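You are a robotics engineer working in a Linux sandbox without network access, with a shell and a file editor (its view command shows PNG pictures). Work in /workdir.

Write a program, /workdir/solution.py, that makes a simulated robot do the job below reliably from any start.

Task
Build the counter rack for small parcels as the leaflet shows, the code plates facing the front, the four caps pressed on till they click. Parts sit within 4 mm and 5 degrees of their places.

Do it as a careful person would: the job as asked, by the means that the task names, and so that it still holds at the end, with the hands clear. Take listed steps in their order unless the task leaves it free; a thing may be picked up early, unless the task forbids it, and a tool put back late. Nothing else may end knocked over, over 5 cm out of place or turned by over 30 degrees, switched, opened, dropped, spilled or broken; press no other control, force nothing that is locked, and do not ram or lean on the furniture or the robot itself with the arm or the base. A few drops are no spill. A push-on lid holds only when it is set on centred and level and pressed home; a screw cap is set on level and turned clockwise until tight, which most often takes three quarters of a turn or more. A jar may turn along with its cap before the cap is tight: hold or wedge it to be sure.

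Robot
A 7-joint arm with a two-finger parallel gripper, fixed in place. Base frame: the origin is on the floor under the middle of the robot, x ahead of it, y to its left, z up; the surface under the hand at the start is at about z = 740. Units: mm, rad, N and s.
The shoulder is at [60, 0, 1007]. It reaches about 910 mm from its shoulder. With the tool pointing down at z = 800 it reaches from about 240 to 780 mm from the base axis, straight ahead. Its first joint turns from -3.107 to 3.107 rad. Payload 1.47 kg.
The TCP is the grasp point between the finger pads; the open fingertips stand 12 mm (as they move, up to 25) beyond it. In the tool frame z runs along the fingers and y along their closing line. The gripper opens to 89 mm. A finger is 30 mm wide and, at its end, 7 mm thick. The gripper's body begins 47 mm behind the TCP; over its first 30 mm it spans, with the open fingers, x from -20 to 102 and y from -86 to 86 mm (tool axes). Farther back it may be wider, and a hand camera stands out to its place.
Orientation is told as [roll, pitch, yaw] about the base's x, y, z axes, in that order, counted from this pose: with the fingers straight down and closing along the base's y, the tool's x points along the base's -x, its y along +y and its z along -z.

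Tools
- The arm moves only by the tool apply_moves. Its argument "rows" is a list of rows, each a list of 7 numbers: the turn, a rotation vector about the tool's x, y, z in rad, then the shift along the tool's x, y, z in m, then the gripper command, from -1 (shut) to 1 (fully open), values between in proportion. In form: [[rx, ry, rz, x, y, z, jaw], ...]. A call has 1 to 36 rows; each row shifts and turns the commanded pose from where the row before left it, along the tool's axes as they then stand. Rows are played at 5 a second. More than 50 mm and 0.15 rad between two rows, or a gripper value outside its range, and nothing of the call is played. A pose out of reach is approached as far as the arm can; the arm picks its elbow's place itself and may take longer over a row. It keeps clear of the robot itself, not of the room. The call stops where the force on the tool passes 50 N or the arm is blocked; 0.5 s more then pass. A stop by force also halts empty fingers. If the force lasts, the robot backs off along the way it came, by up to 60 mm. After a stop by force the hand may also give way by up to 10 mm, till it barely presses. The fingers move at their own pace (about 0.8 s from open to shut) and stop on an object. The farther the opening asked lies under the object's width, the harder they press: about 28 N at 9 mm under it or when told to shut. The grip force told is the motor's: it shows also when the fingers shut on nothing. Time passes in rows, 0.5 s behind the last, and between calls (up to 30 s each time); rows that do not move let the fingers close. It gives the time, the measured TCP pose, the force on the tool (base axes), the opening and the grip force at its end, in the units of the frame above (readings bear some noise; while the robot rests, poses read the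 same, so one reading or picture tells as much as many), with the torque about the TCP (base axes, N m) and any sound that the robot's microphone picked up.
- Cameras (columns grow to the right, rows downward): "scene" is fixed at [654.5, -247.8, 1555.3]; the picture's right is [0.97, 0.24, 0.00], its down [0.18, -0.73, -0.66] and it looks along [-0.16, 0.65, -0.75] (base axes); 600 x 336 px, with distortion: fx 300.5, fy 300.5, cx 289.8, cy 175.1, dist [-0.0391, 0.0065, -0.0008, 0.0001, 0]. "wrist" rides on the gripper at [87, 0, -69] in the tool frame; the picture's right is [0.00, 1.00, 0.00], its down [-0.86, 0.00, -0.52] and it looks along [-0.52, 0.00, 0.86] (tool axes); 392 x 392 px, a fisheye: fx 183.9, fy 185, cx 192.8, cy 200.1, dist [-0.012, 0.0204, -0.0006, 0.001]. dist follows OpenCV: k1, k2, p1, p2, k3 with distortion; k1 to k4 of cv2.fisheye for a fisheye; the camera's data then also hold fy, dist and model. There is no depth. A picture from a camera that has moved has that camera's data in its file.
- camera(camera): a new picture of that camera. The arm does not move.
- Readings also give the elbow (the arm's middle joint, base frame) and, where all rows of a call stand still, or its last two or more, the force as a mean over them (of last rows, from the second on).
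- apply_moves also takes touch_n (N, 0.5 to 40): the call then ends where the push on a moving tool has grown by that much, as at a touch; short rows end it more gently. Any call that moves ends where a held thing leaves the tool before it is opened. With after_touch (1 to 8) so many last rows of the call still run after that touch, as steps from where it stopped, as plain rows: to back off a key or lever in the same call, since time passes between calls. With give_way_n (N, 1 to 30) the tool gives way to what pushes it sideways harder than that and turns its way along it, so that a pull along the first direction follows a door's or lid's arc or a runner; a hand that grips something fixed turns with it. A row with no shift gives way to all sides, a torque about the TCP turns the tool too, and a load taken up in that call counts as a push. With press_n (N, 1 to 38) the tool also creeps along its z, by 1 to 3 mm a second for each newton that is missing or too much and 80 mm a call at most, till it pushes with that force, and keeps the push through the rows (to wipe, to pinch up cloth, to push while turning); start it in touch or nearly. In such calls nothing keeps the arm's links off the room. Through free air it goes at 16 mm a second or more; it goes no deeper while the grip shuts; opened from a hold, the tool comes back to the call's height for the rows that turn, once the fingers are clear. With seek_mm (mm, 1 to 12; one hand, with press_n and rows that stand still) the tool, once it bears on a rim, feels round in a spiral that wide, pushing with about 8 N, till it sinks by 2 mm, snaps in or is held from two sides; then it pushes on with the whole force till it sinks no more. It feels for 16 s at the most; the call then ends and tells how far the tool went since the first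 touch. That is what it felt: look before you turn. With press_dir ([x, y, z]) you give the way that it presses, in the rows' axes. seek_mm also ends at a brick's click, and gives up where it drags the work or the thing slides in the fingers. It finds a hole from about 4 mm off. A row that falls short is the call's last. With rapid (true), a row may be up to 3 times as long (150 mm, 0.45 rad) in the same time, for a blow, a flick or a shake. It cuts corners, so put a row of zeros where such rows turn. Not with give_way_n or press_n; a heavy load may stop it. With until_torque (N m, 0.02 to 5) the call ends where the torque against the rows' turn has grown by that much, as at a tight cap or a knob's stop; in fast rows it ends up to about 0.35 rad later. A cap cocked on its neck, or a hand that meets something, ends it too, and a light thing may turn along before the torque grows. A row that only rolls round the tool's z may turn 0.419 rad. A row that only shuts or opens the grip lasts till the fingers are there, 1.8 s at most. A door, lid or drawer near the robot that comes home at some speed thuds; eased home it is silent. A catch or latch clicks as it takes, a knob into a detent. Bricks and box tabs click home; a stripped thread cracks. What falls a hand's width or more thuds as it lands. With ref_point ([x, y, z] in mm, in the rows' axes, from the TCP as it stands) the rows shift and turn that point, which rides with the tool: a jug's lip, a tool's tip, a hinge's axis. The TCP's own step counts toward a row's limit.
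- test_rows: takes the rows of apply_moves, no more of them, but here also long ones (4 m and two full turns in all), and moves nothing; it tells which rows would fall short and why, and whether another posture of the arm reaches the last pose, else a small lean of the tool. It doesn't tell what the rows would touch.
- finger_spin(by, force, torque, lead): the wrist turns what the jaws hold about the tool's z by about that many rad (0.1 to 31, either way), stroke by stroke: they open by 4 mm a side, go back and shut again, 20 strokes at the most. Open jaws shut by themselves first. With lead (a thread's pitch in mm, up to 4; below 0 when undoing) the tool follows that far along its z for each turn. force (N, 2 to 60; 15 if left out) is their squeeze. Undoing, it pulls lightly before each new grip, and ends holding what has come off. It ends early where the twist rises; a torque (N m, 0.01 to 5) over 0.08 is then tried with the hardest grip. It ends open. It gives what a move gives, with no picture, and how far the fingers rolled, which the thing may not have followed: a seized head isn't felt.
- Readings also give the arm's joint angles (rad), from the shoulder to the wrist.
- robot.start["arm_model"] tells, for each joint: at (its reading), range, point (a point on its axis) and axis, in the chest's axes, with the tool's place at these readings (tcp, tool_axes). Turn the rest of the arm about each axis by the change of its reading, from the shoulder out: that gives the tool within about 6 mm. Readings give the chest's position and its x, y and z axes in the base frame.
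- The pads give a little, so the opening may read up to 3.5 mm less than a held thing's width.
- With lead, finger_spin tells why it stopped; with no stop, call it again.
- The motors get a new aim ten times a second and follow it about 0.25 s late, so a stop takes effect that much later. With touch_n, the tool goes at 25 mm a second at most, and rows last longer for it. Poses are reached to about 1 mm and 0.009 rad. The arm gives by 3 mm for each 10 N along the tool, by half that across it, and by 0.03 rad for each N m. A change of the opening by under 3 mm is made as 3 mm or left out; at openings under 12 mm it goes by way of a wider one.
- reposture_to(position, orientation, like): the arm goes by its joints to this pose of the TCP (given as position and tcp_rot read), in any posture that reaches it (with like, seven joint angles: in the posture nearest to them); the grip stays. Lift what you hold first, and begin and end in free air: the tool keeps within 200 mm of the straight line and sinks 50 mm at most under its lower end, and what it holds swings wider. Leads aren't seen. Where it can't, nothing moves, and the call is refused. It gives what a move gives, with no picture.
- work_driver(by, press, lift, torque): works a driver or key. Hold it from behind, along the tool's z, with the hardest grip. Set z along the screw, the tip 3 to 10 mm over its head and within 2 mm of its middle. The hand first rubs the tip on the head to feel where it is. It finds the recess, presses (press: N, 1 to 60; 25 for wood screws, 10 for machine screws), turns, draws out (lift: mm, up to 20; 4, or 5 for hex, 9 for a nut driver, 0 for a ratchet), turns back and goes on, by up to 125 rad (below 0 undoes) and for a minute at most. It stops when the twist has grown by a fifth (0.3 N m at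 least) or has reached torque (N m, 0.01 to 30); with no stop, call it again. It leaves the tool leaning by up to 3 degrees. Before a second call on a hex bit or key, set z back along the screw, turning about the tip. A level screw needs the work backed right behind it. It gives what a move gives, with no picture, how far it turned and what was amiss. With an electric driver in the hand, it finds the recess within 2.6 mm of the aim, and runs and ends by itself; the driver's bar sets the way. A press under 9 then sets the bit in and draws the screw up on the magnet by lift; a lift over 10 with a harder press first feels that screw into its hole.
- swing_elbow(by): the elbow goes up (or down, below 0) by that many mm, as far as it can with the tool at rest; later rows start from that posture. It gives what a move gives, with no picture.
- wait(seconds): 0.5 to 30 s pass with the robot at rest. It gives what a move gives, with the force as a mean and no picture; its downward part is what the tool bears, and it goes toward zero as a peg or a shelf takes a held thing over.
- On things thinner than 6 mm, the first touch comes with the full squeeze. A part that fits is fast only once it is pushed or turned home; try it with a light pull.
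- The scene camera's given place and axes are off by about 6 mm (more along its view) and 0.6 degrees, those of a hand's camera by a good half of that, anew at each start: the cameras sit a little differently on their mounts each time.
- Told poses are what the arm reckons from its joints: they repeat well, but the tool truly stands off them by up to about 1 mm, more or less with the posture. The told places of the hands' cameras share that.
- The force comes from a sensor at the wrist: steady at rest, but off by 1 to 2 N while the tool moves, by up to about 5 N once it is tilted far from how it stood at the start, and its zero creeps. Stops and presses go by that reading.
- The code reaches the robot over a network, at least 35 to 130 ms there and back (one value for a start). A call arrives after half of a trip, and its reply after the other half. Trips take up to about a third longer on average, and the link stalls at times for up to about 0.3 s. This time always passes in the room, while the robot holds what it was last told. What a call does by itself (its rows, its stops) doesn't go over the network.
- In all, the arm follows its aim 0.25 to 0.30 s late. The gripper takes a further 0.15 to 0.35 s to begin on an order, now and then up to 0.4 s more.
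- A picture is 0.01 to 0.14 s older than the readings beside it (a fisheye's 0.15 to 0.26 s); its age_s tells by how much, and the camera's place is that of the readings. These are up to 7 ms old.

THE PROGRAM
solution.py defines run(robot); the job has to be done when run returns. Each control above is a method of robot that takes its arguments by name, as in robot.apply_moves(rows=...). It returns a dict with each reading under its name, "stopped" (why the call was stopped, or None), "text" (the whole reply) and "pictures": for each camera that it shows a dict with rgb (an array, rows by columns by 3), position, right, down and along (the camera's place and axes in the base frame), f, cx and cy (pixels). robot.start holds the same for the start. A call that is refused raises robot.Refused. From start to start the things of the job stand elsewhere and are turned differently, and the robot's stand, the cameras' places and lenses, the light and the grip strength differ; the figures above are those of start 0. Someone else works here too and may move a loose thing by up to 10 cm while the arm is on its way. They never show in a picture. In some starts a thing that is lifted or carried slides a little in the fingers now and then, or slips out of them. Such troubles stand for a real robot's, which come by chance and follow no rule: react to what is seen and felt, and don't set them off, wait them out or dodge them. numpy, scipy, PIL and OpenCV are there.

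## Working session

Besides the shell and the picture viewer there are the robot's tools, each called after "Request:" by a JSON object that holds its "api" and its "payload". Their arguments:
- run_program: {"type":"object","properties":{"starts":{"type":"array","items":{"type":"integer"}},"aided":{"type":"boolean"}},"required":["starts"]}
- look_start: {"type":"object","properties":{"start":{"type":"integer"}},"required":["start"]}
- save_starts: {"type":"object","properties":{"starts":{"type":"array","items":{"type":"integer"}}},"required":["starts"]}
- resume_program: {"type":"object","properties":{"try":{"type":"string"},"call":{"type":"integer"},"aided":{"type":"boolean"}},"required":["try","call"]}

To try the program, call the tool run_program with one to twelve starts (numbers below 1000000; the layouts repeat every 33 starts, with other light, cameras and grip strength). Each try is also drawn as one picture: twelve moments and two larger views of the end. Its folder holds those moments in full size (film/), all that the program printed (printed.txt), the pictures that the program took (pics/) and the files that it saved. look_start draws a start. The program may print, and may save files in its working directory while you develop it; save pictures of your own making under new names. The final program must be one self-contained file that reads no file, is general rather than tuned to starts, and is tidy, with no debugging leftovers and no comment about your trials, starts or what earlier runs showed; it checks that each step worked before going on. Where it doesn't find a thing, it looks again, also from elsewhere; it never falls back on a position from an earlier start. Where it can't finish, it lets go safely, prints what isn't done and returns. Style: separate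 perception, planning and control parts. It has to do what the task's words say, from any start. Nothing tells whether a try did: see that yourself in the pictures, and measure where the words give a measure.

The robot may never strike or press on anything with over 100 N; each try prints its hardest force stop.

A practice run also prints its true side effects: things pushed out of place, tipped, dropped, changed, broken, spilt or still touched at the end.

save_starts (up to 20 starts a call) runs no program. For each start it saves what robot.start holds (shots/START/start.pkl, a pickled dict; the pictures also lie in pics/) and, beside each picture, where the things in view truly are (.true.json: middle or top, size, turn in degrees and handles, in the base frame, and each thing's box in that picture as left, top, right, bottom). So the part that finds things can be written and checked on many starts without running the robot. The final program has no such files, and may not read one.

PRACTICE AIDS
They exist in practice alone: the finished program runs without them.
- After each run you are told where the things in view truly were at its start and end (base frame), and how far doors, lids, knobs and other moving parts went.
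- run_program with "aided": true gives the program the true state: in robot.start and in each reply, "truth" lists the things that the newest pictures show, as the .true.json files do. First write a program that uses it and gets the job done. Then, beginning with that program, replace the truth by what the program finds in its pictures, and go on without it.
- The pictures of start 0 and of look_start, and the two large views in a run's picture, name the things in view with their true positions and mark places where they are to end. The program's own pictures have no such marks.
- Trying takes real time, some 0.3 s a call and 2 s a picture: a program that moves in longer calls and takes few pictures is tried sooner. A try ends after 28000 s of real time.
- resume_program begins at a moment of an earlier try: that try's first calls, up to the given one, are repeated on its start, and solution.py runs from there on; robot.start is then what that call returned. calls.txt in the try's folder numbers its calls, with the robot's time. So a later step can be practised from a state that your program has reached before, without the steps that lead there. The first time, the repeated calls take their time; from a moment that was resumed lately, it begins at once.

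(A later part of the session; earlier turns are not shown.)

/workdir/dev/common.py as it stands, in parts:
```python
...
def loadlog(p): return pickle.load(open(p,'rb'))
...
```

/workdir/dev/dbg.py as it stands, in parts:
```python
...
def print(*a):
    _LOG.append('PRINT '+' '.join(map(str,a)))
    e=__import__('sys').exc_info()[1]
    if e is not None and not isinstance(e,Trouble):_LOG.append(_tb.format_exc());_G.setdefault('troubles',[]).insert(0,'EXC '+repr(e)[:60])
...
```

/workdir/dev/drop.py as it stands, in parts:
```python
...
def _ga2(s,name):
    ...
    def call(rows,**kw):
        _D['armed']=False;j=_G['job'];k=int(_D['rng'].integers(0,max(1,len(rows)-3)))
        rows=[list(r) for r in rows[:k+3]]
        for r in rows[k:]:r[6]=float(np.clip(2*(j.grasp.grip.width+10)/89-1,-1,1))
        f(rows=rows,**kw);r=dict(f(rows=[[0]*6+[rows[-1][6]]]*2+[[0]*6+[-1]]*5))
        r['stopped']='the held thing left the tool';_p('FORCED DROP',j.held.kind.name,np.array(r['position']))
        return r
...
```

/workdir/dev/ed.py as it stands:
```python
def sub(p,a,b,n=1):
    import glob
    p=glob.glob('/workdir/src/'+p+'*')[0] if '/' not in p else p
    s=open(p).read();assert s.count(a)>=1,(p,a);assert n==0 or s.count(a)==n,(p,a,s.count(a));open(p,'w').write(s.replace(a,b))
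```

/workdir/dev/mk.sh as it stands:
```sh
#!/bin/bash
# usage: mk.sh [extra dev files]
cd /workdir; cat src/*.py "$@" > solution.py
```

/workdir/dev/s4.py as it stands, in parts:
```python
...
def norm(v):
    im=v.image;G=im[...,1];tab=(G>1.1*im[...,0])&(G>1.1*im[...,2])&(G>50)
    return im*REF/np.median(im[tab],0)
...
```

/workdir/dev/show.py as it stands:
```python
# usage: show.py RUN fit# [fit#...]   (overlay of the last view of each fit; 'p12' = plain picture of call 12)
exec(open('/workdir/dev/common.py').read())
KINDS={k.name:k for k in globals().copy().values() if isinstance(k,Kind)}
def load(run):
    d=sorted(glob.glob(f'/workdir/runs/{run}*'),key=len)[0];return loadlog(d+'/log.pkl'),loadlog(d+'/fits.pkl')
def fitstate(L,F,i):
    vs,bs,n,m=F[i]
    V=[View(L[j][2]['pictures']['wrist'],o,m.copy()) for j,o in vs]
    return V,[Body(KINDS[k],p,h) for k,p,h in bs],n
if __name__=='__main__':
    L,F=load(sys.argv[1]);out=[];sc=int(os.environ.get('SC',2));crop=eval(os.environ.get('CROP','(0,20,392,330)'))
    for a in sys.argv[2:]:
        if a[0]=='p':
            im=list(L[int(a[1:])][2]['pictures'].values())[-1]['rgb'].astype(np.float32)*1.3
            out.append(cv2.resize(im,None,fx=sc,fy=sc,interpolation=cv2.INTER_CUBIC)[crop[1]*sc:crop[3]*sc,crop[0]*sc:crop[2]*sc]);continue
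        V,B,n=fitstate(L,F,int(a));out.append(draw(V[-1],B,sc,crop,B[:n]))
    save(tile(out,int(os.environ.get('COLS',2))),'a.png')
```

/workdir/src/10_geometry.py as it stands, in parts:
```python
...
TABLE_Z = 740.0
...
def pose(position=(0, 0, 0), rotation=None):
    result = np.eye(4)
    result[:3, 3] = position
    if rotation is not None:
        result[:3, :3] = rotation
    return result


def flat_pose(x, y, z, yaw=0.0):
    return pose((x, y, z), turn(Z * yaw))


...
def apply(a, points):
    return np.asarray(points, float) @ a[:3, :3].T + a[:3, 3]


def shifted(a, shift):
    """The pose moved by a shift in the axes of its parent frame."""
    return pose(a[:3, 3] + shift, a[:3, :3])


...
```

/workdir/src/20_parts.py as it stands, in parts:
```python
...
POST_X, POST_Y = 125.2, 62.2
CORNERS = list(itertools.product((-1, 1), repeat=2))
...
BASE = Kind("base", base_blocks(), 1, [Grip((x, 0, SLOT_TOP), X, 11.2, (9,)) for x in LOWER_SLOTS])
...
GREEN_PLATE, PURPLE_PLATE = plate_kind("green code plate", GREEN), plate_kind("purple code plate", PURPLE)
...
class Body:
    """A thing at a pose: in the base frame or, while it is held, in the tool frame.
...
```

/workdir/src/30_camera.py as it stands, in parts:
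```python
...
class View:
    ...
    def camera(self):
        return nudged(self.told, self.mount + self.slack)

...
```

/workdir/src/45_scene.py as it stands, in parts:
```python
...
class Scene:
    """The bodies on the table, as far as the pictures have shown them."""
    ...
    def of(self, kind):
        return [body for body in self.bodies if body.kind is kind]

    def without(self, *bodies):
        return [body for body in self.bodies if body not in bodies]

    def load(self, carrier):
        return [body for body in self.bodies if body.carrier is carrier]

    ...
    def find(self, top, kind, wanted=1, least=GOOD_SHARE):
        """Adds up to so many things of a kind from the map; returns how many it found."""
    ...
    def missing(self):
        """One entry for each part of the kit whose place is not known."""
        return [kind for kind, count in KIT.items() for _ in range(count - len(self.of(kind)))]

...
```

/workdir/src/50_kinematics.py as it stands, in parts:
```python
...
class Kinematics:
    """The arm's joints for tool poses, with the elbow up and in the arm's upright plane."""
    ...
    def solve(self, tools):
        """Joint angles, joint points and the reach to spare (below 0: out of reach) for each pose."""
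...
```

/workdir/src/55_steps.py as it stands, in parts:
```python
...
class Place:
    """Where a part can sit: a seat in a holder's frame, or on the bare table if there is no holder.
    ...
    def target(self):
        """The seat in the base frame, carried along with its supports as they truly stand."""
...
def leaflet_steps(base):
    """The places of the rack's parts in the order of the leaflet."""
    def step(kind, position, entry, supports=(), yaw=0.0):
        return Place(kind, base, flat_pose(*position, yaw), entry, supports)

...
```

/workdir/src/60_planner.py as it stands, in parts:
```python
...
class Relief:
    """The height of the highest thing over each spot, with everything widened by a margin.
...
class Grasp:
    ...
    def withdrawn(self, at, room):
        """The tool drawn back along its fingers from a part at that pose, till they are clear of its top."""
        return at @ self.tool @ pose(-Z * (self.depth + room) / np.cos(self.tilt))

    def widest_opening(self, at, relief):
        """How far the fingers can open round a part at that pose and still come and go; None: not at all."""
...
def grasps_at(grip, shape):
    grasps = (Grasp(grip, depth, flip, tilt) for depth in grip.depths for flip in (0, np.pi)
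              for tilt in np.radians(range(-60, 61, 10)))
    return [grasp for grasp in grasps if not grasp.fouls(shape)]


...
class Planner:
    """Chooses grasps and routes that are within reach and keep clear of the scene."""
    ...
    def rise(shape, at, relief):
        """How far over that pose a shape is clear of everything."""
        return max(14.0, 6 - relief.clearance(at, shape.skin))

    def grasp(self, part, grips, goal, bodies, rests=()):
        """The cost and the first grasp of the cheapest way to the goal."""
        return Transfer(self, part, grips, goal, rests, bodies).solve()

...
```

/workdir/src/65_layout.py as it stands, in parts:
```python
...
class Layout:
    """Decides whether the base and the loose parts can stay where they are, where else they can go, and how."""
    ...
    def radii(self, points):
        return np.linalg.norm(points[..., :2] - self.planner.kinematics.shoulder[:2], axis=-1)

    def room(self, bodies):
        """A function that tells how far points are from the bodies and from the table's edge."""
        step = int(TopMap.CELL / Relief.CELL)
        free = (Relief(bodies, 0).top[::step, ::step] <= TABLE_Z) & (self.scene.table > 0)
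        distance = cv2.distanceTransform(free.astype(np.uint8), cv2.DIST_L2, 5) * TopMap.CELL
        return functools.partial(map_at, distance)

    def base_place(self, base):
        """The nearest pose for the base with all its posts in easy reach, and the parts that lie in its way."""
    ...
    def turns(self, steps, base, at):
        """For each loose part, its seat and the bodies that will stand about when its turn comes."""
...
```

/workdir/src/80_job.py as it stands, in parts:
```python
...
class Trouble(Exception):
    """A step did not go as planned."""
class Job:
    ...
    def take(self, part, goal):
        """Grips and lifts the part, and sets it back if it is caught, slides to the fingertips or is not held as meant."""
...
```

```bash
cd /workdir; cp solution.py dev/sol_051.py; cat > solution.py <<'E'
import numpy as np
def run(robot):
    def show(tag,r):
        t=robot.camera(camera='wrist')
        T=[(x['name'],np.round(x['centre'],1).tolist()) for x in t.get('truth',[]) if x['name'] in('post cap','rack post') and abs(x['centre'][0]-r['position'][0])<15 and abs(x['centre'][1]-r['position'][1])<15]
        print(tag,'z',r['position'][2],'F',r['force'],'w',r['grip_width'],r.get('heard'),T)
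    def go(dz,jaw,n=3,rest=3,**k):
        return robot.apply_moves(rows=[[0,0,0,0,0,dz/1000/n,jaw]]*n+[[0,0,0,0,0,0,jaw]]*rest,**k)
    r=robot.start;show('start',r)
    r=go(-10,0.0);r=go(0,0.0);show('open',r)
    r=go(r['position'][2]-951,0.0,6);r=go(0,-1,3,4);show('grip',r)
    for i in range(4):
        r=go(-2.5,-1);show('pull',r)
    r=go(10,-1,5);r=go(0,0.0,3,4);r=go(-30,0.0);show('left',r)
E
```

```text
(no output)
```

Request:
{"api": "resume_program", "payload": {"try": "051_start234", "call": 300, "aided": true}}

```text
start 234: the program ran to its end; ended at 608 s after 19 calls; force stops 0; side effects: none; picture: runs/052_start234/film.png
truly, at the start (base frame, mm): rack base middle [539.0, 288.0, 762.0], turned -46.0 degrees; rack post middle [378.0, 538.0, 833.0], turned -45.0 degrees; rack post middle [415.0, 501.0, 833.0], turned -45.0 degrees; rack post middle [339.0, 499.0, 833.0], turned -45.0 degrees; rack post middle [375.0, 462.0, 833.0], turned -45.0 degrees; front beam middle [373.0, 123.0, 753.0], turned -45.0 degrees; rear beam middle [381.0, 191.0, 753.0], turned 139.0 degrees; shelf panel middle [160.0, 382.0, 761.0], turned -33.0 degrees; wire back middle [270.0, 634.0, 766.0], turned -171.0 degrees; shelf divider middle [663.0, 171.0, 768.0], turned -45.0 degrees; shelf divider middle [692.0, 143.0, 768.0], turned -45.0 degrees; shelf divider middle [720.0, 115.0, 768.0], turned -45.0 degrees; shelf divider middle [748.0, 86.0, 768.0], turned -45.0 degrees; shelf divider middle [776.0, 58.0, 768.0], turned -45.0 degrees; code plate middle [602.0, 70.0, 763.0], turned -45.0 degrees; code plate middle [675.0, -4.0, 763.0], turned -45.0 degrees
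truly, at the end (base frame, mm): rack base middle [539.0, 288.0, 762.0], turned -46.0 degrees; rack post middle [671.0, 241.0, 843.0], turned -46.0 degrees; rack post middle [497.0, 420.0, 843.0], turned -46.0 degrees; rack post middle [582.0, 155.0, 843.0], turned -46.0 degrees; rack post middle [408.0, 334.0, 843.0], turned -46.0 degrees; front beam middle [493.0, 243.0, 853.0], turned -46.0 degrees; rear beam middle [584.0, 330.0, 853.0], turned 134.0 degrees; shelf panel middle [539.0, 288.0, 865.0], turned -46.0 degrees; wire back middle [584.0, 331.0, 892.0], turned 134.0 degrees; shelf divider middle [513.0, 315.0, 887.0], turned -46.0 degrees; shelf divider middle [566.0, 261.0, 887.0], turned -46.0 degrees; code plate middle [486.0, 236.0, 774.0], turned -46.0 degrees; code plate middle [486.0, 237.0, 861.0], turned -46.0 degrees; post cap middle [408.0, 334.0, 930.0], turned -46.0 degrees; post cap middle [538.0, 103.0, 747.0], turned -85.0 degrees; post cap middle [509.0, -42.0, 747.0], turned -23.0 degrees
start z 970.5 F [-0.1, 0.1, -0.3] w 0.0 None [('rack post', [408.0, 334.0, 843.0])]
open z 980.2 F [-0.2, 0.0, -0.2] w 44.9 None [('rack post', [408.0, 334.0, 843.0])]
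grip z 950.9 F [-0.2, 0.2, -0.2] w 23.1 None [('rack post', [408.0, 334.0, 844.0])]
pull z 952.2 F [0.3, 0.1, -3.0] w 23.1 None [('rack post', [408.0, 334.0, 845.0])]
pull z 954.4 F [0.3, -0.2, -2.7] w 23.1 None [('rack post', [408.0, 334.0, 847.0])]
pull z 956.9 F [0.0, -0.2, -2.5] w 23.1 None [('rack post', [408.0, 334.0, 849.0])]
pull z 959.4 F [-0.4, -0.4, -2.5] w 23.1 None [('rack post', [408.0, 334.0, 852.0])]
left z 980.0 F [-0.2, -0.3, -0.5] w 44.4 None [('rack post', [408.0, 334.0, 843.0])]
```

```bash
cd /workdir; dev/mk.sh dev/dbg.py; grep -E "GRASP|SURVEY|SET ASIDE|TROUBLE" runs/051_start223/log.txt | cut -c1-230 | head -20; cat dev/t_st.py | head -40
```

```text
[ 24    69] SURVEY base 712,27,762 88/0; leaflet 908,31,872 -92/0; tray 651,-277,747 -90/0; stand 721,238,754 90/0; green c 576,-225,763 -90/0; purple  576,-329,763 -90/0; shelf p 493,363,760 114/7; front b 433,55,753 -88/0; rear 
[ 26    77] GRASP base at [ 0.   0.  26.5] out [0. 0. 1.] w 11.2 tilt 0 slant 0 depth 9 open 33 -> table[677.  -1. 740.] up[-0.  0.  1.]
[ 35    95] GRASP green code plate at [ 0.  0. 36.] out [0. 0. 1.] w 3.9 tilt 0 slant 0 depth 22 open 26 -> step
[ 52   126] GRASP divider at [ 0.  0. 46.] out [0. 0. 1.] w 3.1 tilt 0 slant 1 depth 31 open 25 -> step
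[ 69   151] GRASP divider at [ 0.  0. 46.] out [0. 0. 1.] w 3.1 tilt 0 slant 1 depth 31 open 25 -> step
[ 86   177] GRASP divider at [ 0.  0. 46.] out [0. 0. 1.] w 3.1 tilt 0 slant 1 depth 31 open 25 -> step
[103   203] GRASP post at [  0.   0. 175.] out [0. 0. 1.] w 16 tilt 10 slant 10 depth 48 open 38 -> step
[120   232] GRASP post at [  0.   0. 175.] out [0. 0. 1.] w 16 tilt 10 slant 10 depth 48 open 38 -> step
[137   262] GRASP post at [  0.   0. 175.] out [0. 0. 1.] w 16 tilt 10 slant 10 depth 48 open 38 -> step
[154   289] GRASP post at [  0.   0. 175.] out [0. 0. 1.] w 16 tilt 20 slant 20 depth 48 open 38 -> step
[172   322] GRASP rear beam at [ 0.  0. 26.] out [0. 0. 1.] w 11.8 tilt 0 slant 0 depth 8.5 open 34 -> step
[190   353] GRASP front beam at [25.  0. 26.] out [0. 0. 1.] w 11.8 tilt -20 slant 20 depth 8.5 open 34 -> step
[207   391] GRASP shelf panel at [-38.   0.  19.] out [0. 0. 1.] w 11.4 tilt 0 slant 8 depth 9 open 33 -> step
[222   418] TROUBLE the purple code plate cannot be gripped where it is
[233   442] SURVEY base 683,5,761 88/0; leaflet 908,32,872 -93/0; tray 651,-278,747 -90/0; stand 721,237,754 90/0; green c 756,2,774 88/0; purple  575,-330,763 -90/0; wire ba 803,354,766 0/0; cap 459,-414,747 142/0; cap 458,-314,7
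[233   442] TROUBLE the purple code plate cannot be gripped where it is
[244   466] SURVEY base 684,5,761 88/0; leaflet 908,32,872 -92/0; tray 651,-278,747 -90/0; stand 721,237,754 90/0; green c 757,2,774 88/0; purple  576,-330,763 -90/0; wire ba 803,354,766 0/0; cap 459,-414,747 142/0; cap 458,-314,7
[244   466] TROUBLE the purple code plate cannot be gripped where it is
[255   489] SURVEY base 683,5,761 88/0; leaflet 908,32,872 -93/0; tray 651,-278,747 -90/0; stand 721,237,754 90/0; green c 757,2,773 88/0; purple  575,-329,763 -90/0; wire ba 803,354,766 0/0; cap 459,-414,747 142/0; cap 458,-314,7
[255   489] TROUBLE the purple code plate cannot be gripped where it is
exec(open('/workdir/dev/show.py').read().split("if __name__")[0])
def hunted(run,i):
    d=f'/workdir/runs/{run}';L=loadlog(d+'/log.pkl');H=loadlog(d+'/hunts.pkl')[i]
    sc=Scene();sc.bodies=[Body(KINDS[k],p,h) for k,p,h in H['bodies']];part=Body(KINDS[H['kind']],H['final']);sc.bodies.append(part)
    sc.table=np.unpackbits(H['table'])[:450*300].reshape(450,300);P=Planner(Kinematics(L[0][2]));base=sc.of(BASE)[0]
    steps=[Place(s.kind,None,base.pose@s.seat) for s in leaflet_steps(base) if s.kind is part.kind];steps=[s for s in steps if not any(s.holds(b) for b in sc.of(part.kind))]
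    return sc,part,P,Layout(P,sc),steps[0]
if __name__=='__main__':
  for a in sys.argv[1:]:
    r,i=a.split(':');sc,part,P,lay,step=hunted(r,int(i));t=time.time()
    c=lay.next_grasp(part,step,True)[0];t1=time.time();s=lay.stroke(part,step)
    print(a,part.kind.name,part.middle.round(),'len',unit(part.length).round(1),'now %.1f'%c,'%.0fs %.0fs'%(t1-t,time.time()-t1),s and (s[0].round(),'drag' if s[2] else 'push',(s[1][:3,3]+s[1][:3,2]*25).round(),s[1][:3,2].round(1)))
    if s:
        part.pose=shifted(part.pose,s[0]);print('   then',lay.next_grasp(part,step,True)[0])
```

```bash
cd /workdir; cat > dev/t_r.py <<'E'
exec(open('/workdir/dev/show.py').read().split("if __name__")[0])
def state(run,key=None):
    d=f'/workdir/runs/{run}';L=loadlog(d+'/log.pkl');SS=loadlog(d+'/states.pkl');S=SS[key or max(SS)]
    sc=Scene();B=sc.bodies=[Body(KINDS[n],p) for n,p,_ in S['bodies']]
    for b,(_,_,c) in zip(B,S['bodies']):b.carrier=None if c is None else B[c]
    steps=leaflet_steps(sc.of(BASE)[0])
    for t,(i,y) in zip(steps,S['steps']):t.part,t.symmetry=(None if i is None else B[i]),y
    sc.table=np.unpackbits(S['table'])[:np.prod(S['shape'])].reshape(S['shape'])
    P=Planner(Kinematics(L[0][2]));return sc,steps,P,Layout(P,sc)
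if __name__=='__main__':
    sc,steps,P,lay=state('051_start223');step=steps[11];part=sc.of(PURPLE_PLATE)[0];base=sc.of(BASE)[0]
    print('shoulder',P.kinematics.shoulder,'span',P.kinematics.span,'radii',[lay.radii(s.target[:3,3]).round() for s in steps[:12]])
    at=step.target;rise=P.rise(part.shape,at,Relief(sc.without(part),8));print('rise',rise)
    for g in grasps_at(PURPLE_PLATE.grips[0],part.shape):
        if abs(g.tilt)<0.4:
            T=[at@g.tool,shifted(at,Z*rise)@g.tool,g.withdrawn(at,45),g.withdrawn(at,25)]
            j,_,sp=P.kinematics.solve(T);print(g.depth,round(np.degrees(g.tilt)),'spare',sp.round(),'roll',j[0,6].round(1),'open',g.widest_opening(at,Relief(sc.without(part),2)))
E
python dev/t_r.py
```

```text
shoulder [  59.9     0.02 1007.2 ] span 648.8017036442288 radii [np.float64(697.0), np.float64(623.0), np.float64(623.0), np.float64(628.0), np.float64(692.0), np.float64(569.0), np.float64(701.0), np.float64(580.0), np.float64(562.0), np.float64(686.0), np.float64(624.0), np.float64(699.0)]
rise 29.65423583984375
22 -20 spare [13.  8. -1.  2.] roll 1.4 open None
22 -10 spare [15.  9. -1.  4.] roll 1.5 open None
22 0 spare [14.  8. -1.  4.] roll 1.6 open None
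22 10 spare [11.  5. -1. -1.] roll 1.7 open None
22 20 spare [ 6.  1. -1. -1.] roll 1.8 open None
22 -20 spare [ 6.  1. -1. -1.] roll -1.4 open None
22 -10 spare [11.  5. -1. -1.] roll -1.4 open None
22 0 spare [14.  8. -1.  4.] roll -1.5 open None
22 10 spare [15.  9. -1.  4.] roll -1.6 open None
22 20 spare [13.  8. -1.  2.] roll -1.7 open None
16 -20 spare [12.  6. -1.  2.] roll 1.4 open None
16 -10 spare [14.  7. -1.  4.] roll 1.5 open None
16 0 spare [13.  7. -1.  4.] roll 1.6 open None
16 10 spare [10.  3. -1. -1.] roll 1.7 open None
16 20 spare [ 5. -1. -1. -1.] roll 1.8 open None
16 -20 spare [ 5. -1. -1. -1.] roll -1.4 open None
16 -10 spare [10.  3. -1. -1.] roll -1.4 open None
16 0 spare [13.  7. -1.  4.] roll -1.5 open None
16 10 spare [14.  7. -1.  4.] roll -1.6 open None
16 20 spare [12.  6. -1.  2.] roll -1.7 open None
9 -20 spare [11.  5. -1.  3.] roll 1.4 open None
9 -10 spare [12.  5. -1.  4.] roll 1.5 open 26
9 0 spare [12.  5. -1.  4.] roll 1.6 open 26
9 10 spare [ 9.  2. -1. -1.] roll 1.7 open 26
9 20 spare [ 4. -1. -1. -1.] roll 1.8 open 26
9 -20 spare [ 4. -1. -1. -1.] roll -1.4 open None
9 -10 spare [ 9.  2. -1. -1.] roll -1.4 open 26
9 0 spare [12.  5. -1.  4.] roll -1.5 open 26
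9 10 spare [12.  5. -1.  4.] roll -1.6 open 26
9 20 spare [11.  5. -1.  3.] roll -1.7 open 26
```

```bash
cd /workdir; cat > dev/t_r2.py <<'E'
exec(open('/workdir/dev/t_r.py').read().split("if __name__=='__main__':\n    sc,steps")[0])
sc,steps,P,lay=state('051_start223')
# usable grasps per step, from room alone
base=Body(BASE,flat_pose(600,0,TABLE_Z));steps=leaflet_steps(base);bodies=[base];U=[]
for s in steps:
    at=base.pose@s.seat;rise=P.rise(s.kind.shape,at,Relief(bodies,8));tight=Relief(bodies,2)
    G=[(sy,g) for gr in s.kind.grips for g in grasps_at(gr,s.kind.shape) for sy in s.kind.symmetries[:1] if abs(g.tilt)<0.55 and g.widest_opening(at@sy,tight)]
    T=np.array([[s.seat@sy@g.tool,shifted(s.seat@sy,Z*rise)@g.tool,g.withdrawn(s.seat@sy,45)] for sy,g in G]);U.append(T)
    bodies.append(Body(s.kind,at))
pickle.dump(U,open('/workdir/dev/U.pkl','wb'))
def spare(at,T):
    j,_,sp=P.kinematics.solve((at@T).reshape(-1,4,4));sp=np.where(abs(j[:,6])<2.75,sp,-1);return sp.reshape(-1,3).min(1).max()
for yaw in range(0,181,15):
    row=[]
    for i in (0,4,5,6,7,8,9,10,11,12,13,14,15,16,17,18):
        lo,hi=480,760
        for _ in range(7):
            r=(lo+hi)/2
            if spare(flat_pose(60+r,0,TABLE_Z,np.radians(yaw-90)),U[i])>10:lo=r
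            else:hi=r
        row.append((lo,steps[i].kind.name,lay.radii(apply(flat_pose(60+lo,0,TABLE_Z,np.radians(yaw-90)),steps[i].seat[:3,3]))))
    posts=np.array([(i*POST_X,j*POST_Y,0) for i,j in CORNERS])
    r0=max(r for r in range(480,760) if lay.radii(apply(flat_pose(60+r,0,TABLE_Z,np.radians(yaw-90)),posts)).max()<706)
    print(yaw,'posts allow',r0,'|',[f'{n[:7]} {r:.0f} ({q:.0f})' for r,n,q in sorted(row)[:5]])
E
time python dev/t_r2.py
```

```text
0 posts allow 632 | ['wire ba 607 (669)', 'rear be 613 (676)', 'front b 738 (676)', 'cap 742 (814)', 'cap 742 (814)']
15 posts allow 605 | ['wire ba 640 (700)', 'rear be 644 (704)', 'cap 705 (805)', 'post 708 (807)', 'cap 758 (674)']
30 posts allow 585 | ['cap 670 (791)', 'post 670 (791)', 'rear be 681 (736)', 'wire ba 681 (736)', 'cap 758 (646)']
45 posts allow 571 | ['cap 646 (780)', 'post 648 (782)', 'rear be 718 (764)', 'wire ba 725 (770)', 'cap 734 (790)']
60 posts allow 566 | ['cap 659 (799)', 'post 659 (799)', 'cap 721 (807)', 'post 721 (807)', 'divider 723 (756)']
75 posts allow 568 | ['divider 668 (705)', 'cap 672 (810)', 'post 675 (812)', 'cap 705 (816)', 'post 705 (816)']
90 posts allow 577 | ['divider 638 (676)', 'cap 688 (815)', 'cap 688 (815)', 'post 690 (818)', 'post 690 (818)']
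105 posts allow 568 | ['divider 668 (705)', 'cap 672 (810)', 'post 675 (812)', 'cap 705 (816)', 'post 705 (816)']
120 posts allow 566 | ['cap 659 (799)', 'post 659 (799)', 'cap 721 (807)', 'post 721 (807)', 'divider 723 (756)']
135 posts allow 571 | ['cap 646 (780)', 'post 648 (782)', 'front b 718 (764)', 'purple  721 (775)', 'cap 734 (790)']
150 posts allow 585 | ['cap 670 (791)', 'post 670 (791)', 'front b 681 (736)', 'purple  683 (749)', 'green c 697 (762)']
165 posts allow 605 | ['purple  640 (712)', 'front b 644 (704)', 'green c 657 (729)', 'cap 705 (805)', 'post 708 (807)']
180 posts allow 632 | ['purple  611 (686)', 'front b 613 (676)', 'green c 631 (705)', 'wire ba 732 (669)', 'rear be 738 (676)']
real	0m38.697s
user	0m38.402s
sys	0m0.102s
```

```bash
cd /workdir; cat > /tmp/e.py <<'E'
import sys;sys.path.insert(0,'/workdir/dev')
from ed import sub
sub('65','''    FARTHEST_POST, NEAREST_POST = 706.0, 280.0
''','''    FARTHEST_BASE, FARTHEST_POST, NEAREST_POST = 602.0, 706.0, 280.0
''')
sub('65','''        """The nearest pose for the base with all its posts in easy reach, and the parts that lie in its way."""''',
'''        """The nearest pose for the base with all of the rack in easy reach, and the parts that lie in its way."""''')
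sub('65','''            return radii.max() < self.FARTHEST_POST - margin and radii.min() > self.NEAREST_POST + margin
''','''            return min(self.FARTHEST_BASE - self.radii(at[:3, 3]), self.FARTHEST_POST - radii.max(),
                       radii.min() - self.NEAREST_POST) > margin
''')
sub('80','''    def make_room(self):
        """Draws the base into easy reach, and sets aside what would be out of reach when its turn comes."""
        base = self.base
        at, blocking = self.layout.base_place(base)
        goal = Place(BASE, None, at)
        if at is not base.pose and self.planner.grasp(base, BASE.grips, goal, self.scene.bodies)[1]:
            for part in blocking:
''','''    def draw_base(self):
        """Draws the base into easy reach, if it is not there and can still be gripped; again if it lags behind."""
        base = self.base
        for _ in range(3):
            at, blocking = self.layout.base_place(base)
            goal = Place(BASE, None, at)
            if at is base.pose or not self.planner.grasp(base, BASE.grips, goal, self.scene.bodies)[1]:
                return
            for part in blocking:
''')
sub('80','''                raise Trouble("the base is not where it was drawn")
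''','''                raise Trouble("the base is not where it was drawn")

    def make_room(self):
        """Brings the base into easy reach, and sets aside what would be out of reach when its turn comes."""
        base = self.base
        self.draw_base()
''')
E
python /tmp/e.py; dev/mk.sh; python dev/lint.py | tail -1; grep -n "def draw_base" -A32 solution.py; grep -n -B3 -A8 "GRASP base" runs/051_start223/log.txt | cut -c1-200; awk '/GRASP cap/{f=1} f' runs/051_start228/log.txt | head -14 | cut -c1-250
```

```text
long []
2466:    def draw_base(self):
2467-        """Draws the base into easy reach, if it is not there and can still be gripped; again if it lags behind."""
2468-        base = self.base
2469-        for _ in range(3):
2470-            at, blocking = self.layout.base_place(base)
2471-            goal = Place(BASE, None, at)
2472-            if at is base.pose or not self.planner.grasp(base, BASE.grips, goal, self.scene.bodies)[1]:
2473-                return
2474-            for part in blocking:
2475-                self.set_aside(part, *self.layout.turns(self.steps, base, at)[part])
2476-            self.grip(base, goal)
2477-            self.move([self.arm.aim, shifted(self.arm.aim, np.r_[(at - base.pose)[:2, 3], 0])], step=4)
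2478-            self.scene.move(base, at)
2479-            self.release(self.grasp.release)
2480-            if not self.scene.track([self.arm.look()], base):
2481-                raise Trouble("the base is not where it was drawn")
2482-
2483-    def make_room(self):
2484-        """Brings the base into easy reach, and sets aside what would be out of reach when its turn comes."""
2485-        base = self.base
2486-        self.draw_base()
2487-        for part in self.layout.turns(self.steps, base, base.pose):
2488-            seat, later = self.layout.turns(self.steps, base, base.pose)[part]
2489-            if part.kind is not self.open_steps[0].kind and self.layout.awkward(part, seat, later):
2490-                self.set_aside(part, seat, later)
2491-
2492-    # ---- the whole job ------------------------------------------------------------------
2493-
2494-    def choose(self, step):
2495-        """The part for a step: one that has been handled or has strayed, or else the easiest to take."""
2496-        spare = [part for part in self.scene.of(step.kind) if part.carrier is not self.base]
2497-        if not spare or step.kind in self.scene.missing() and step.kind in self.scene.last_seen:
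2498-            raise Trouble(f"a {step.kind.name} was not found")
3-[ 24    69] mount (-1.3 -2.7 -2.8 | 0.0 0.1 0.0) offset [ 0.3  0.9 -0.1]
4-[ 24    69] SURVEY base 712,27,762 88/0; leaflet 908,31,872 -92/0; tray 651,-277,747 -90/0; stand 721,238,754 90/0; green c 576,-225,763 -90/0; purple  576,-329,763 -90/0; shelf p 493,363,760 114/7;
5-[ 26    77]   fit#0 base 0.66 (-1.0 0.5 0.2 | -0.0 0.0 -0.0);
6:[ 26    77] GRASP base at [ 0.   0.  26.5] out [0. 0. 1.] w 11.2 tilt 0 slant 0 depth 9 open 33 -> table[677.  -1. 740.] up[-0.  0.  1.]
7-[ 28    80]   follow {'step': 5, 'touch_n': 5} stop: None left (-0.3 -0.4 0.4 | -0.2 0.1 -0.0) F [-0.4 -0.4  0.3] w 32.9 
8-[ 33    90]   fit#1 base 0.70 (6.8 -5.0 0.1 | -0.0 0.0 0.4);
9-[ 35    95]   fit#2 green code plate 0.77 (-0.1 -0.4 0.0 | -0.0 -0.2 -0.0);
10-[ 35    95] GRASP green code plate at [ 0.  0. 36.] out [0. 0. 1.] w 3.9 tilt 0 slant 0 depth 22 open 26 -> step
11-[ 37    98]   follow {'step': 5, 'touch_n': 5} stop: None left (0.3 0.3 0.4 | -0.1 -0.3 0.0) F [-0.3 -0.2  0.2] w 26.5 
12-[ 39   102]   follow {'step': 12, 'touch_n': 10} stop: None left (0.1 0.3 -0.2 | -0.0 -0.1 0.0) F [-0.2 -0.4 -0.1] w 3.9 
13-[ 40   102]   fit#3 held green code plate slid 0.1 tell 0.34 (0.3 0.1 0.1 | -0.0 0.0 0.0)
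14-[ 40   102] TOOK green code plate w 3.9 F [-0.2 -0.4 -0.1] q [0.3 1.3]
[318   660] GRASP cap at [ 0.   0.  14.5] out [0. 0. 1.] w 23 tilt 10 slant 10 depth 11.5 open 45 -> step
[320   663]   follow {'step': 5, 'touch_n': 5} stop: None left (0.2 0.1 0.0 | 0.0 -0.0 -0.1) F [-0.5  0.4 -0.8] w 45.2 
[322   666]   follow {'step': 12, 'touch_n': 10} stop: None left (-0.3 -0.2 -0.5 | 0.0 -0.0 -0.0) F [-0.5  0.1 -1.1] w 23.1 
[323   666]   fit#123 held cap slid -0.3 tell 0.88 (-0.3 0.0 -0.3 | 0.0 -0.1 -0.0)
[323   666] TOOK cap w 23.1 F [-0.5  0.1 -1.1] q [ 0.3 -2.1]
[324   670]   follow {} stop: row 11the held thing left t left (-173.8 64.3 -46.6 | 8.8 -0.2 -48.2) F [-0.2  0.2 -0.1] w 0.0 thud, thud
[326   674] TROUBLE the cap slipped out of the fingers
PRINT Looking again: the cap slipped out of the fingers.
[330   685] POSTURE True [ 1.3 -0.1  0.   1.8  0.   1.4  0. ] None
[340   699]   hunt#2 cap r 220 0.37 [458. 367. 769.] up[-0.9 -0.4 -0.3]; 0.23 [464. 369. 761.] up[-0.2 -0.2  1. ]; 0.23 [455. 372. 767.] up[-0.9 -0.3 -0.4]
[348   726]   hunt#3 cap r 38 0.24 [458. 367. 769.] up[-0.9 -0.4 -0.3]; 0.18 [443. 367. 869.] up[-0.7 -0.6 -0.3]; 0.18 [494. 345. 858.] up[ 0.9  0.3 -0.2]
[348   726]   flips cap [0.06] -> [0.18] 
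[348   726]   EXAMINED 0.10 [458. 367. 769.] up[0.9 0.4 0.3]
[357   755]   hunt#4 cap r 2000 0.37 [401. 471. 825.] up[ 1.  -0.  -0.1]; 0.36 [506. 926. 747.] up[-0. -0. -1.]; 0.34 [402. 470. 821.] up[ 1.  -0.2 -0. ]
```

```bash
cd /workdir; python - <<'E'
import pickle,numpy as np
L=pickle.load(open('runs/051_start228/log.pkl','rb'))
print(L[322][2]['position'],L[324][2]['position'],L[324][2]['stopped'])
print((np.array(L[324][1]['rows'])[:,3:6]*1000).round())
S=pickle.load(open('runs/051_start228/states.pkl','rb'));S=S[max(k for k in S if k<320)]
print([(n,p[:3,3].round().tolist()) for n,p,c in S['bodies'] if n=='cap'])
E
cat > dev/t_edge.py <<'E'
exec(open('/workdir/dev/t_r.py').read().split("if __name__=='__main__':\n    sc,steps")[0])
import re
rows=[]
for d in sorted(glob.glob('/workdir/runs/0[345]*_start*')):
    if not os.path.exists(d+'/states.pkl'):continue
    txt=open(d+'/log.txt').read()
    ev=[m for m in re.finditer(r'\[ *(\d+) +\d+\] TROUBLE the cap slipped',txt)]
    if not ev:continue
    try:L=loadlog(d+'/log.pkl');sc,steps,P,lay=state(os.path.basename(d))
    except Exception as e:continue
    inland=lay.room([])
    for m in ev:
        c=int(m[1])-2;p=np.array(L[c][2]['position']);forced='FORCED DROP' in txt[max(0,m.start()-400):m.start()]
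        nx=re.search(r'EXAMINED (\S+) \[([^\]]*)\]',txt[m.end():]);after=txt[m.end():]
        good=[e for e in re.finditer(r'EXAMINED (\S+) \[([^\]]*)\]',after[:after.find('SURVEY')]) if float(e[1])>0.5]
        q=np.array(good[-1][2].split(),float) if good else None
        print(os.path.basename(d),'forced' if forced else 'real','from',p.round(),'edge',inland(p).round(),'->',None if q is None else (q,np.linalg.norm((q-p)[:2]).round()))
E
python dev/t_edge.py
```

```text
[507.7, 137.5, 788.8] [549.5, 207.5, 999.0] stopped in row 11: the held thing left the tool; the commanded pose is now the measured one
[[  6.   0. -35.]
 [  6.   0. -35.]
 [  6.   0. -35.]
 [  6.   0. -35.]
 [  6.   0. -35.]
 [  6.   0. -35.]
 [ -0.   0.   0.]
 [  9.  24.   2.]
 [ 13.  22.   2.]
 [ 17.  20.   3.]
 [ 20.  17.   4.]
 [ 23.  13.   4.]
 [ 25.   9.   5.]
 [ 27.   5.   5.]
 [ 28.  -0.   5.]
 [ 28.  -5.   5.]
 [ 27. -10.   5.]
 [  0.   0.   0.]
 [ -3.   0.  15.]
 [ -0.   0.   0.]
 [  0.   0.   0.]]
[('cap', [535.0, 20.0, 740.0]), ('cap', [582.0, -19.0, 740.0]), ('cap', [583.0, 64.0, 740.0]), ('cap', [506.0, 138.0, 740.0])]
030_start11 real from [441. 307. 933.] edge 174.0 -> (array([584., 198., 756.]), np.float64(180.0))
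034_start2 forced from [604. 129. 997.] edge 166.0 -> (array([535.,  27., 748.]), np.float64(123.0))
034_start24 forced from [573. 196. 999.] edge 199.0 -> (array([529., 177., 751.]), np.float64(48.0))
034_start24 forced from [523. 243. 980.] edge 194.0 -> (array([526., 241., 925.]), np.float64(4.0))
034_start24 forced from [606. 250. 978.] edge 258.0 -> (array([505., 170., 751.]), np.float64(129.0))
034_start29 forced from [472. 240. 975.] edge 149.0 -> (array([461., 244., 753.]), np.float64(12.0))
034_start29 forced from [547. 120. 930.] edge 118.0 -> (array([567., 125., 750.]), np.float64(20.0))
034_start29 real from [623. 309. 985.] edge 302.0 -> (array([646., 246., 762.]), np.float64(67.0))
035_start1 forced from [519. 498. 998.] edge 314.0 -> (array([517., 410., 872.]), np.float64(89.0))
035_start1 forced from [ 610.  375. 1035.] edge 291.0 -> (array([707., 280., 756.]), np.float64(136.0))
035_start10 forced from [ 522.  428. 1034.] edge 322.0 -> (array([470., 416., 873.]), np.float64(53.0))
035_start32 forced from [745. 161. 947.] edge 233.0 -> (array([769.,  81., 756.]), np.float64(84.0))
035_start8 forced from [684. 107. 941.] edge 188.0 -> (array([593.,  -0., 747.]), np.float64(141.0))
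036_start44 forced from [505. 163. 925.] edge 126.0 -> (array([491., 111., 747.]), np.float64(54.0))
036_start46 real from [473. 311. 998.] edge 205.0 -> (array([505., 260., 747.]), np.float64(61.0))
036_start50 forced from [340. 311. 959.] edge 157.0 -> (array([313., 295., 746.]), np.float64(31.0))
036_start51 real from [508. 159. 979.] edge 171.0 -> (array([503.,  45., 747.]), np.float64(114.0))
036_start51 forced from [642. -68. 893.] edge 110.0 -> (array([649., -53., 748.]), np.float64(16.0))
036_start51 forced from [585.  89. 977.] edge 179.0 -> None
036_start52 forced from [ 466. -214.  948.] edge 224.0 -> (array([376., -96., 747.]), np.float64(148.0))
036_start7 forced from [519. 497. 996.] edge 325.0 -> (array([265., 531., 756.]), np.float64(256.0))
041_start45 forced from [566. 119. 969.] edge 129.0 -> (array([585.,  94., 747.]), np.float64(31.0))
041_start47 forced from [413. 159. 895.] edge 59.0 -> (array([394., 139., 747.]), np.float64(27.0))
041_start47 forced from [536. 240. 998.] edge 205.0 -> (array([384., 355., 747.]), np.float64(190.0))
041_start47 forced from [455. 121. 882.] edge 62.0 -> None
041_start48 forced from [ 489.  449. 1033.] edge 322.0 -> (array([461., 395., 873.]), np.float64(61.0))
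041_start48 forced from [619. 263. 987.] edge 330.0 -> (array([745., 124., 753.]), np.float64(188.0))
041_start51 forced from [642. -67. 893.] edge 110.0 -> (array([630., -68., 748.]), np.float64(12.0))
041_start51 forced from [546. 148. 985.] edge 194.0 -> (array([544., 154., 874.]), np.float64(6.0))
041_start7 forced from [516. 497. 998.] edge 328.0 -> (array([526., 368., 748.]), np.float64(129.0))
041_start9 forced from [442. 285. 984.] edge 168.0 -> (array([439., 270., 752.]), np.float64(15.0))
041_start9 real from [ 165.  447. 1086.] edge 82.0 -> (array([413., 343., 767.]), np.float64(269.0))
047_start13 real from [489. 240. 985.] edge 160.0 -> (array([499., 188., 747.]), np.float64(53.0))
047_start17 forced from [394. 301. 999.] edge 190.0 -> None
047_start9 forced from [448. 307. 966.] edge 185.0 -> (array([597., 318., 768.]), np.float64(150.0))
050_start221 real from [523. 151. 943.] edge 177.0 -> (array([540.,  89., 748.]), np.float64(64.0))
051_start228 real from [550. 208. 999.] edge 185.0 -> None
```

```bash
cd /workdir; cat > /tmp/e.py <<'E'
import sys;sys.path.insert(0,'/workdir/dev')
from ed import sub
sub('80','''    TURNS_PER_STEP = 24
''','''    TURNS_PER_STEP, SEARCHES_PER_STEP = 24, 4
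''')
sub('80','''        self.steps, self.strays = [], []
''','''        self.steps, self.strays, self.turns = [], [], collections.Counter()
''')
sub('80','''        """The part for a step: one that has been handled or has strayed, or else the easiest to take."""
        spare = [part for part in self.scene.of(step.kind) if part.carrier is not self.base]
        if not spare or step.kind in self.scene.missing() and step.kind in self.scene.last_seen:
''','''        """The part for a step: one that is lost, has been handled or has strayed, or else the easiest to take."""
        spare = [part for part in self.scene.of(step.kind) if part.carrier is not self.base]
        lost = step.kind in self.scene.missing() and step.kind in self.scene.last_seen
        if not spare or lost and self.turns[len(self.open_steps)] <= self.SEARCHES_PER_STEP:
''')
sub('80','''        turns = collections.Counter()
        while (self.open_steps or not self.steps) and turns[len(self.open_steps)] < self.TURNS_PER_STEP:
            turns[len(self.open_steps)] += 1
''','''        while (self.open_steps or not self.steps) and self.turns[len(self.open_steps)] < self.TURNS_PER_STEP:
            self.turns[len(self.open_steps)] += 1
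''')
E
python /tmp/e.py; dev/mk.sh; python dev/lint.py | tail -1; dev/mk.sh dev/dbg.py; cp -r src dev/src_053
```

```text
long []
```

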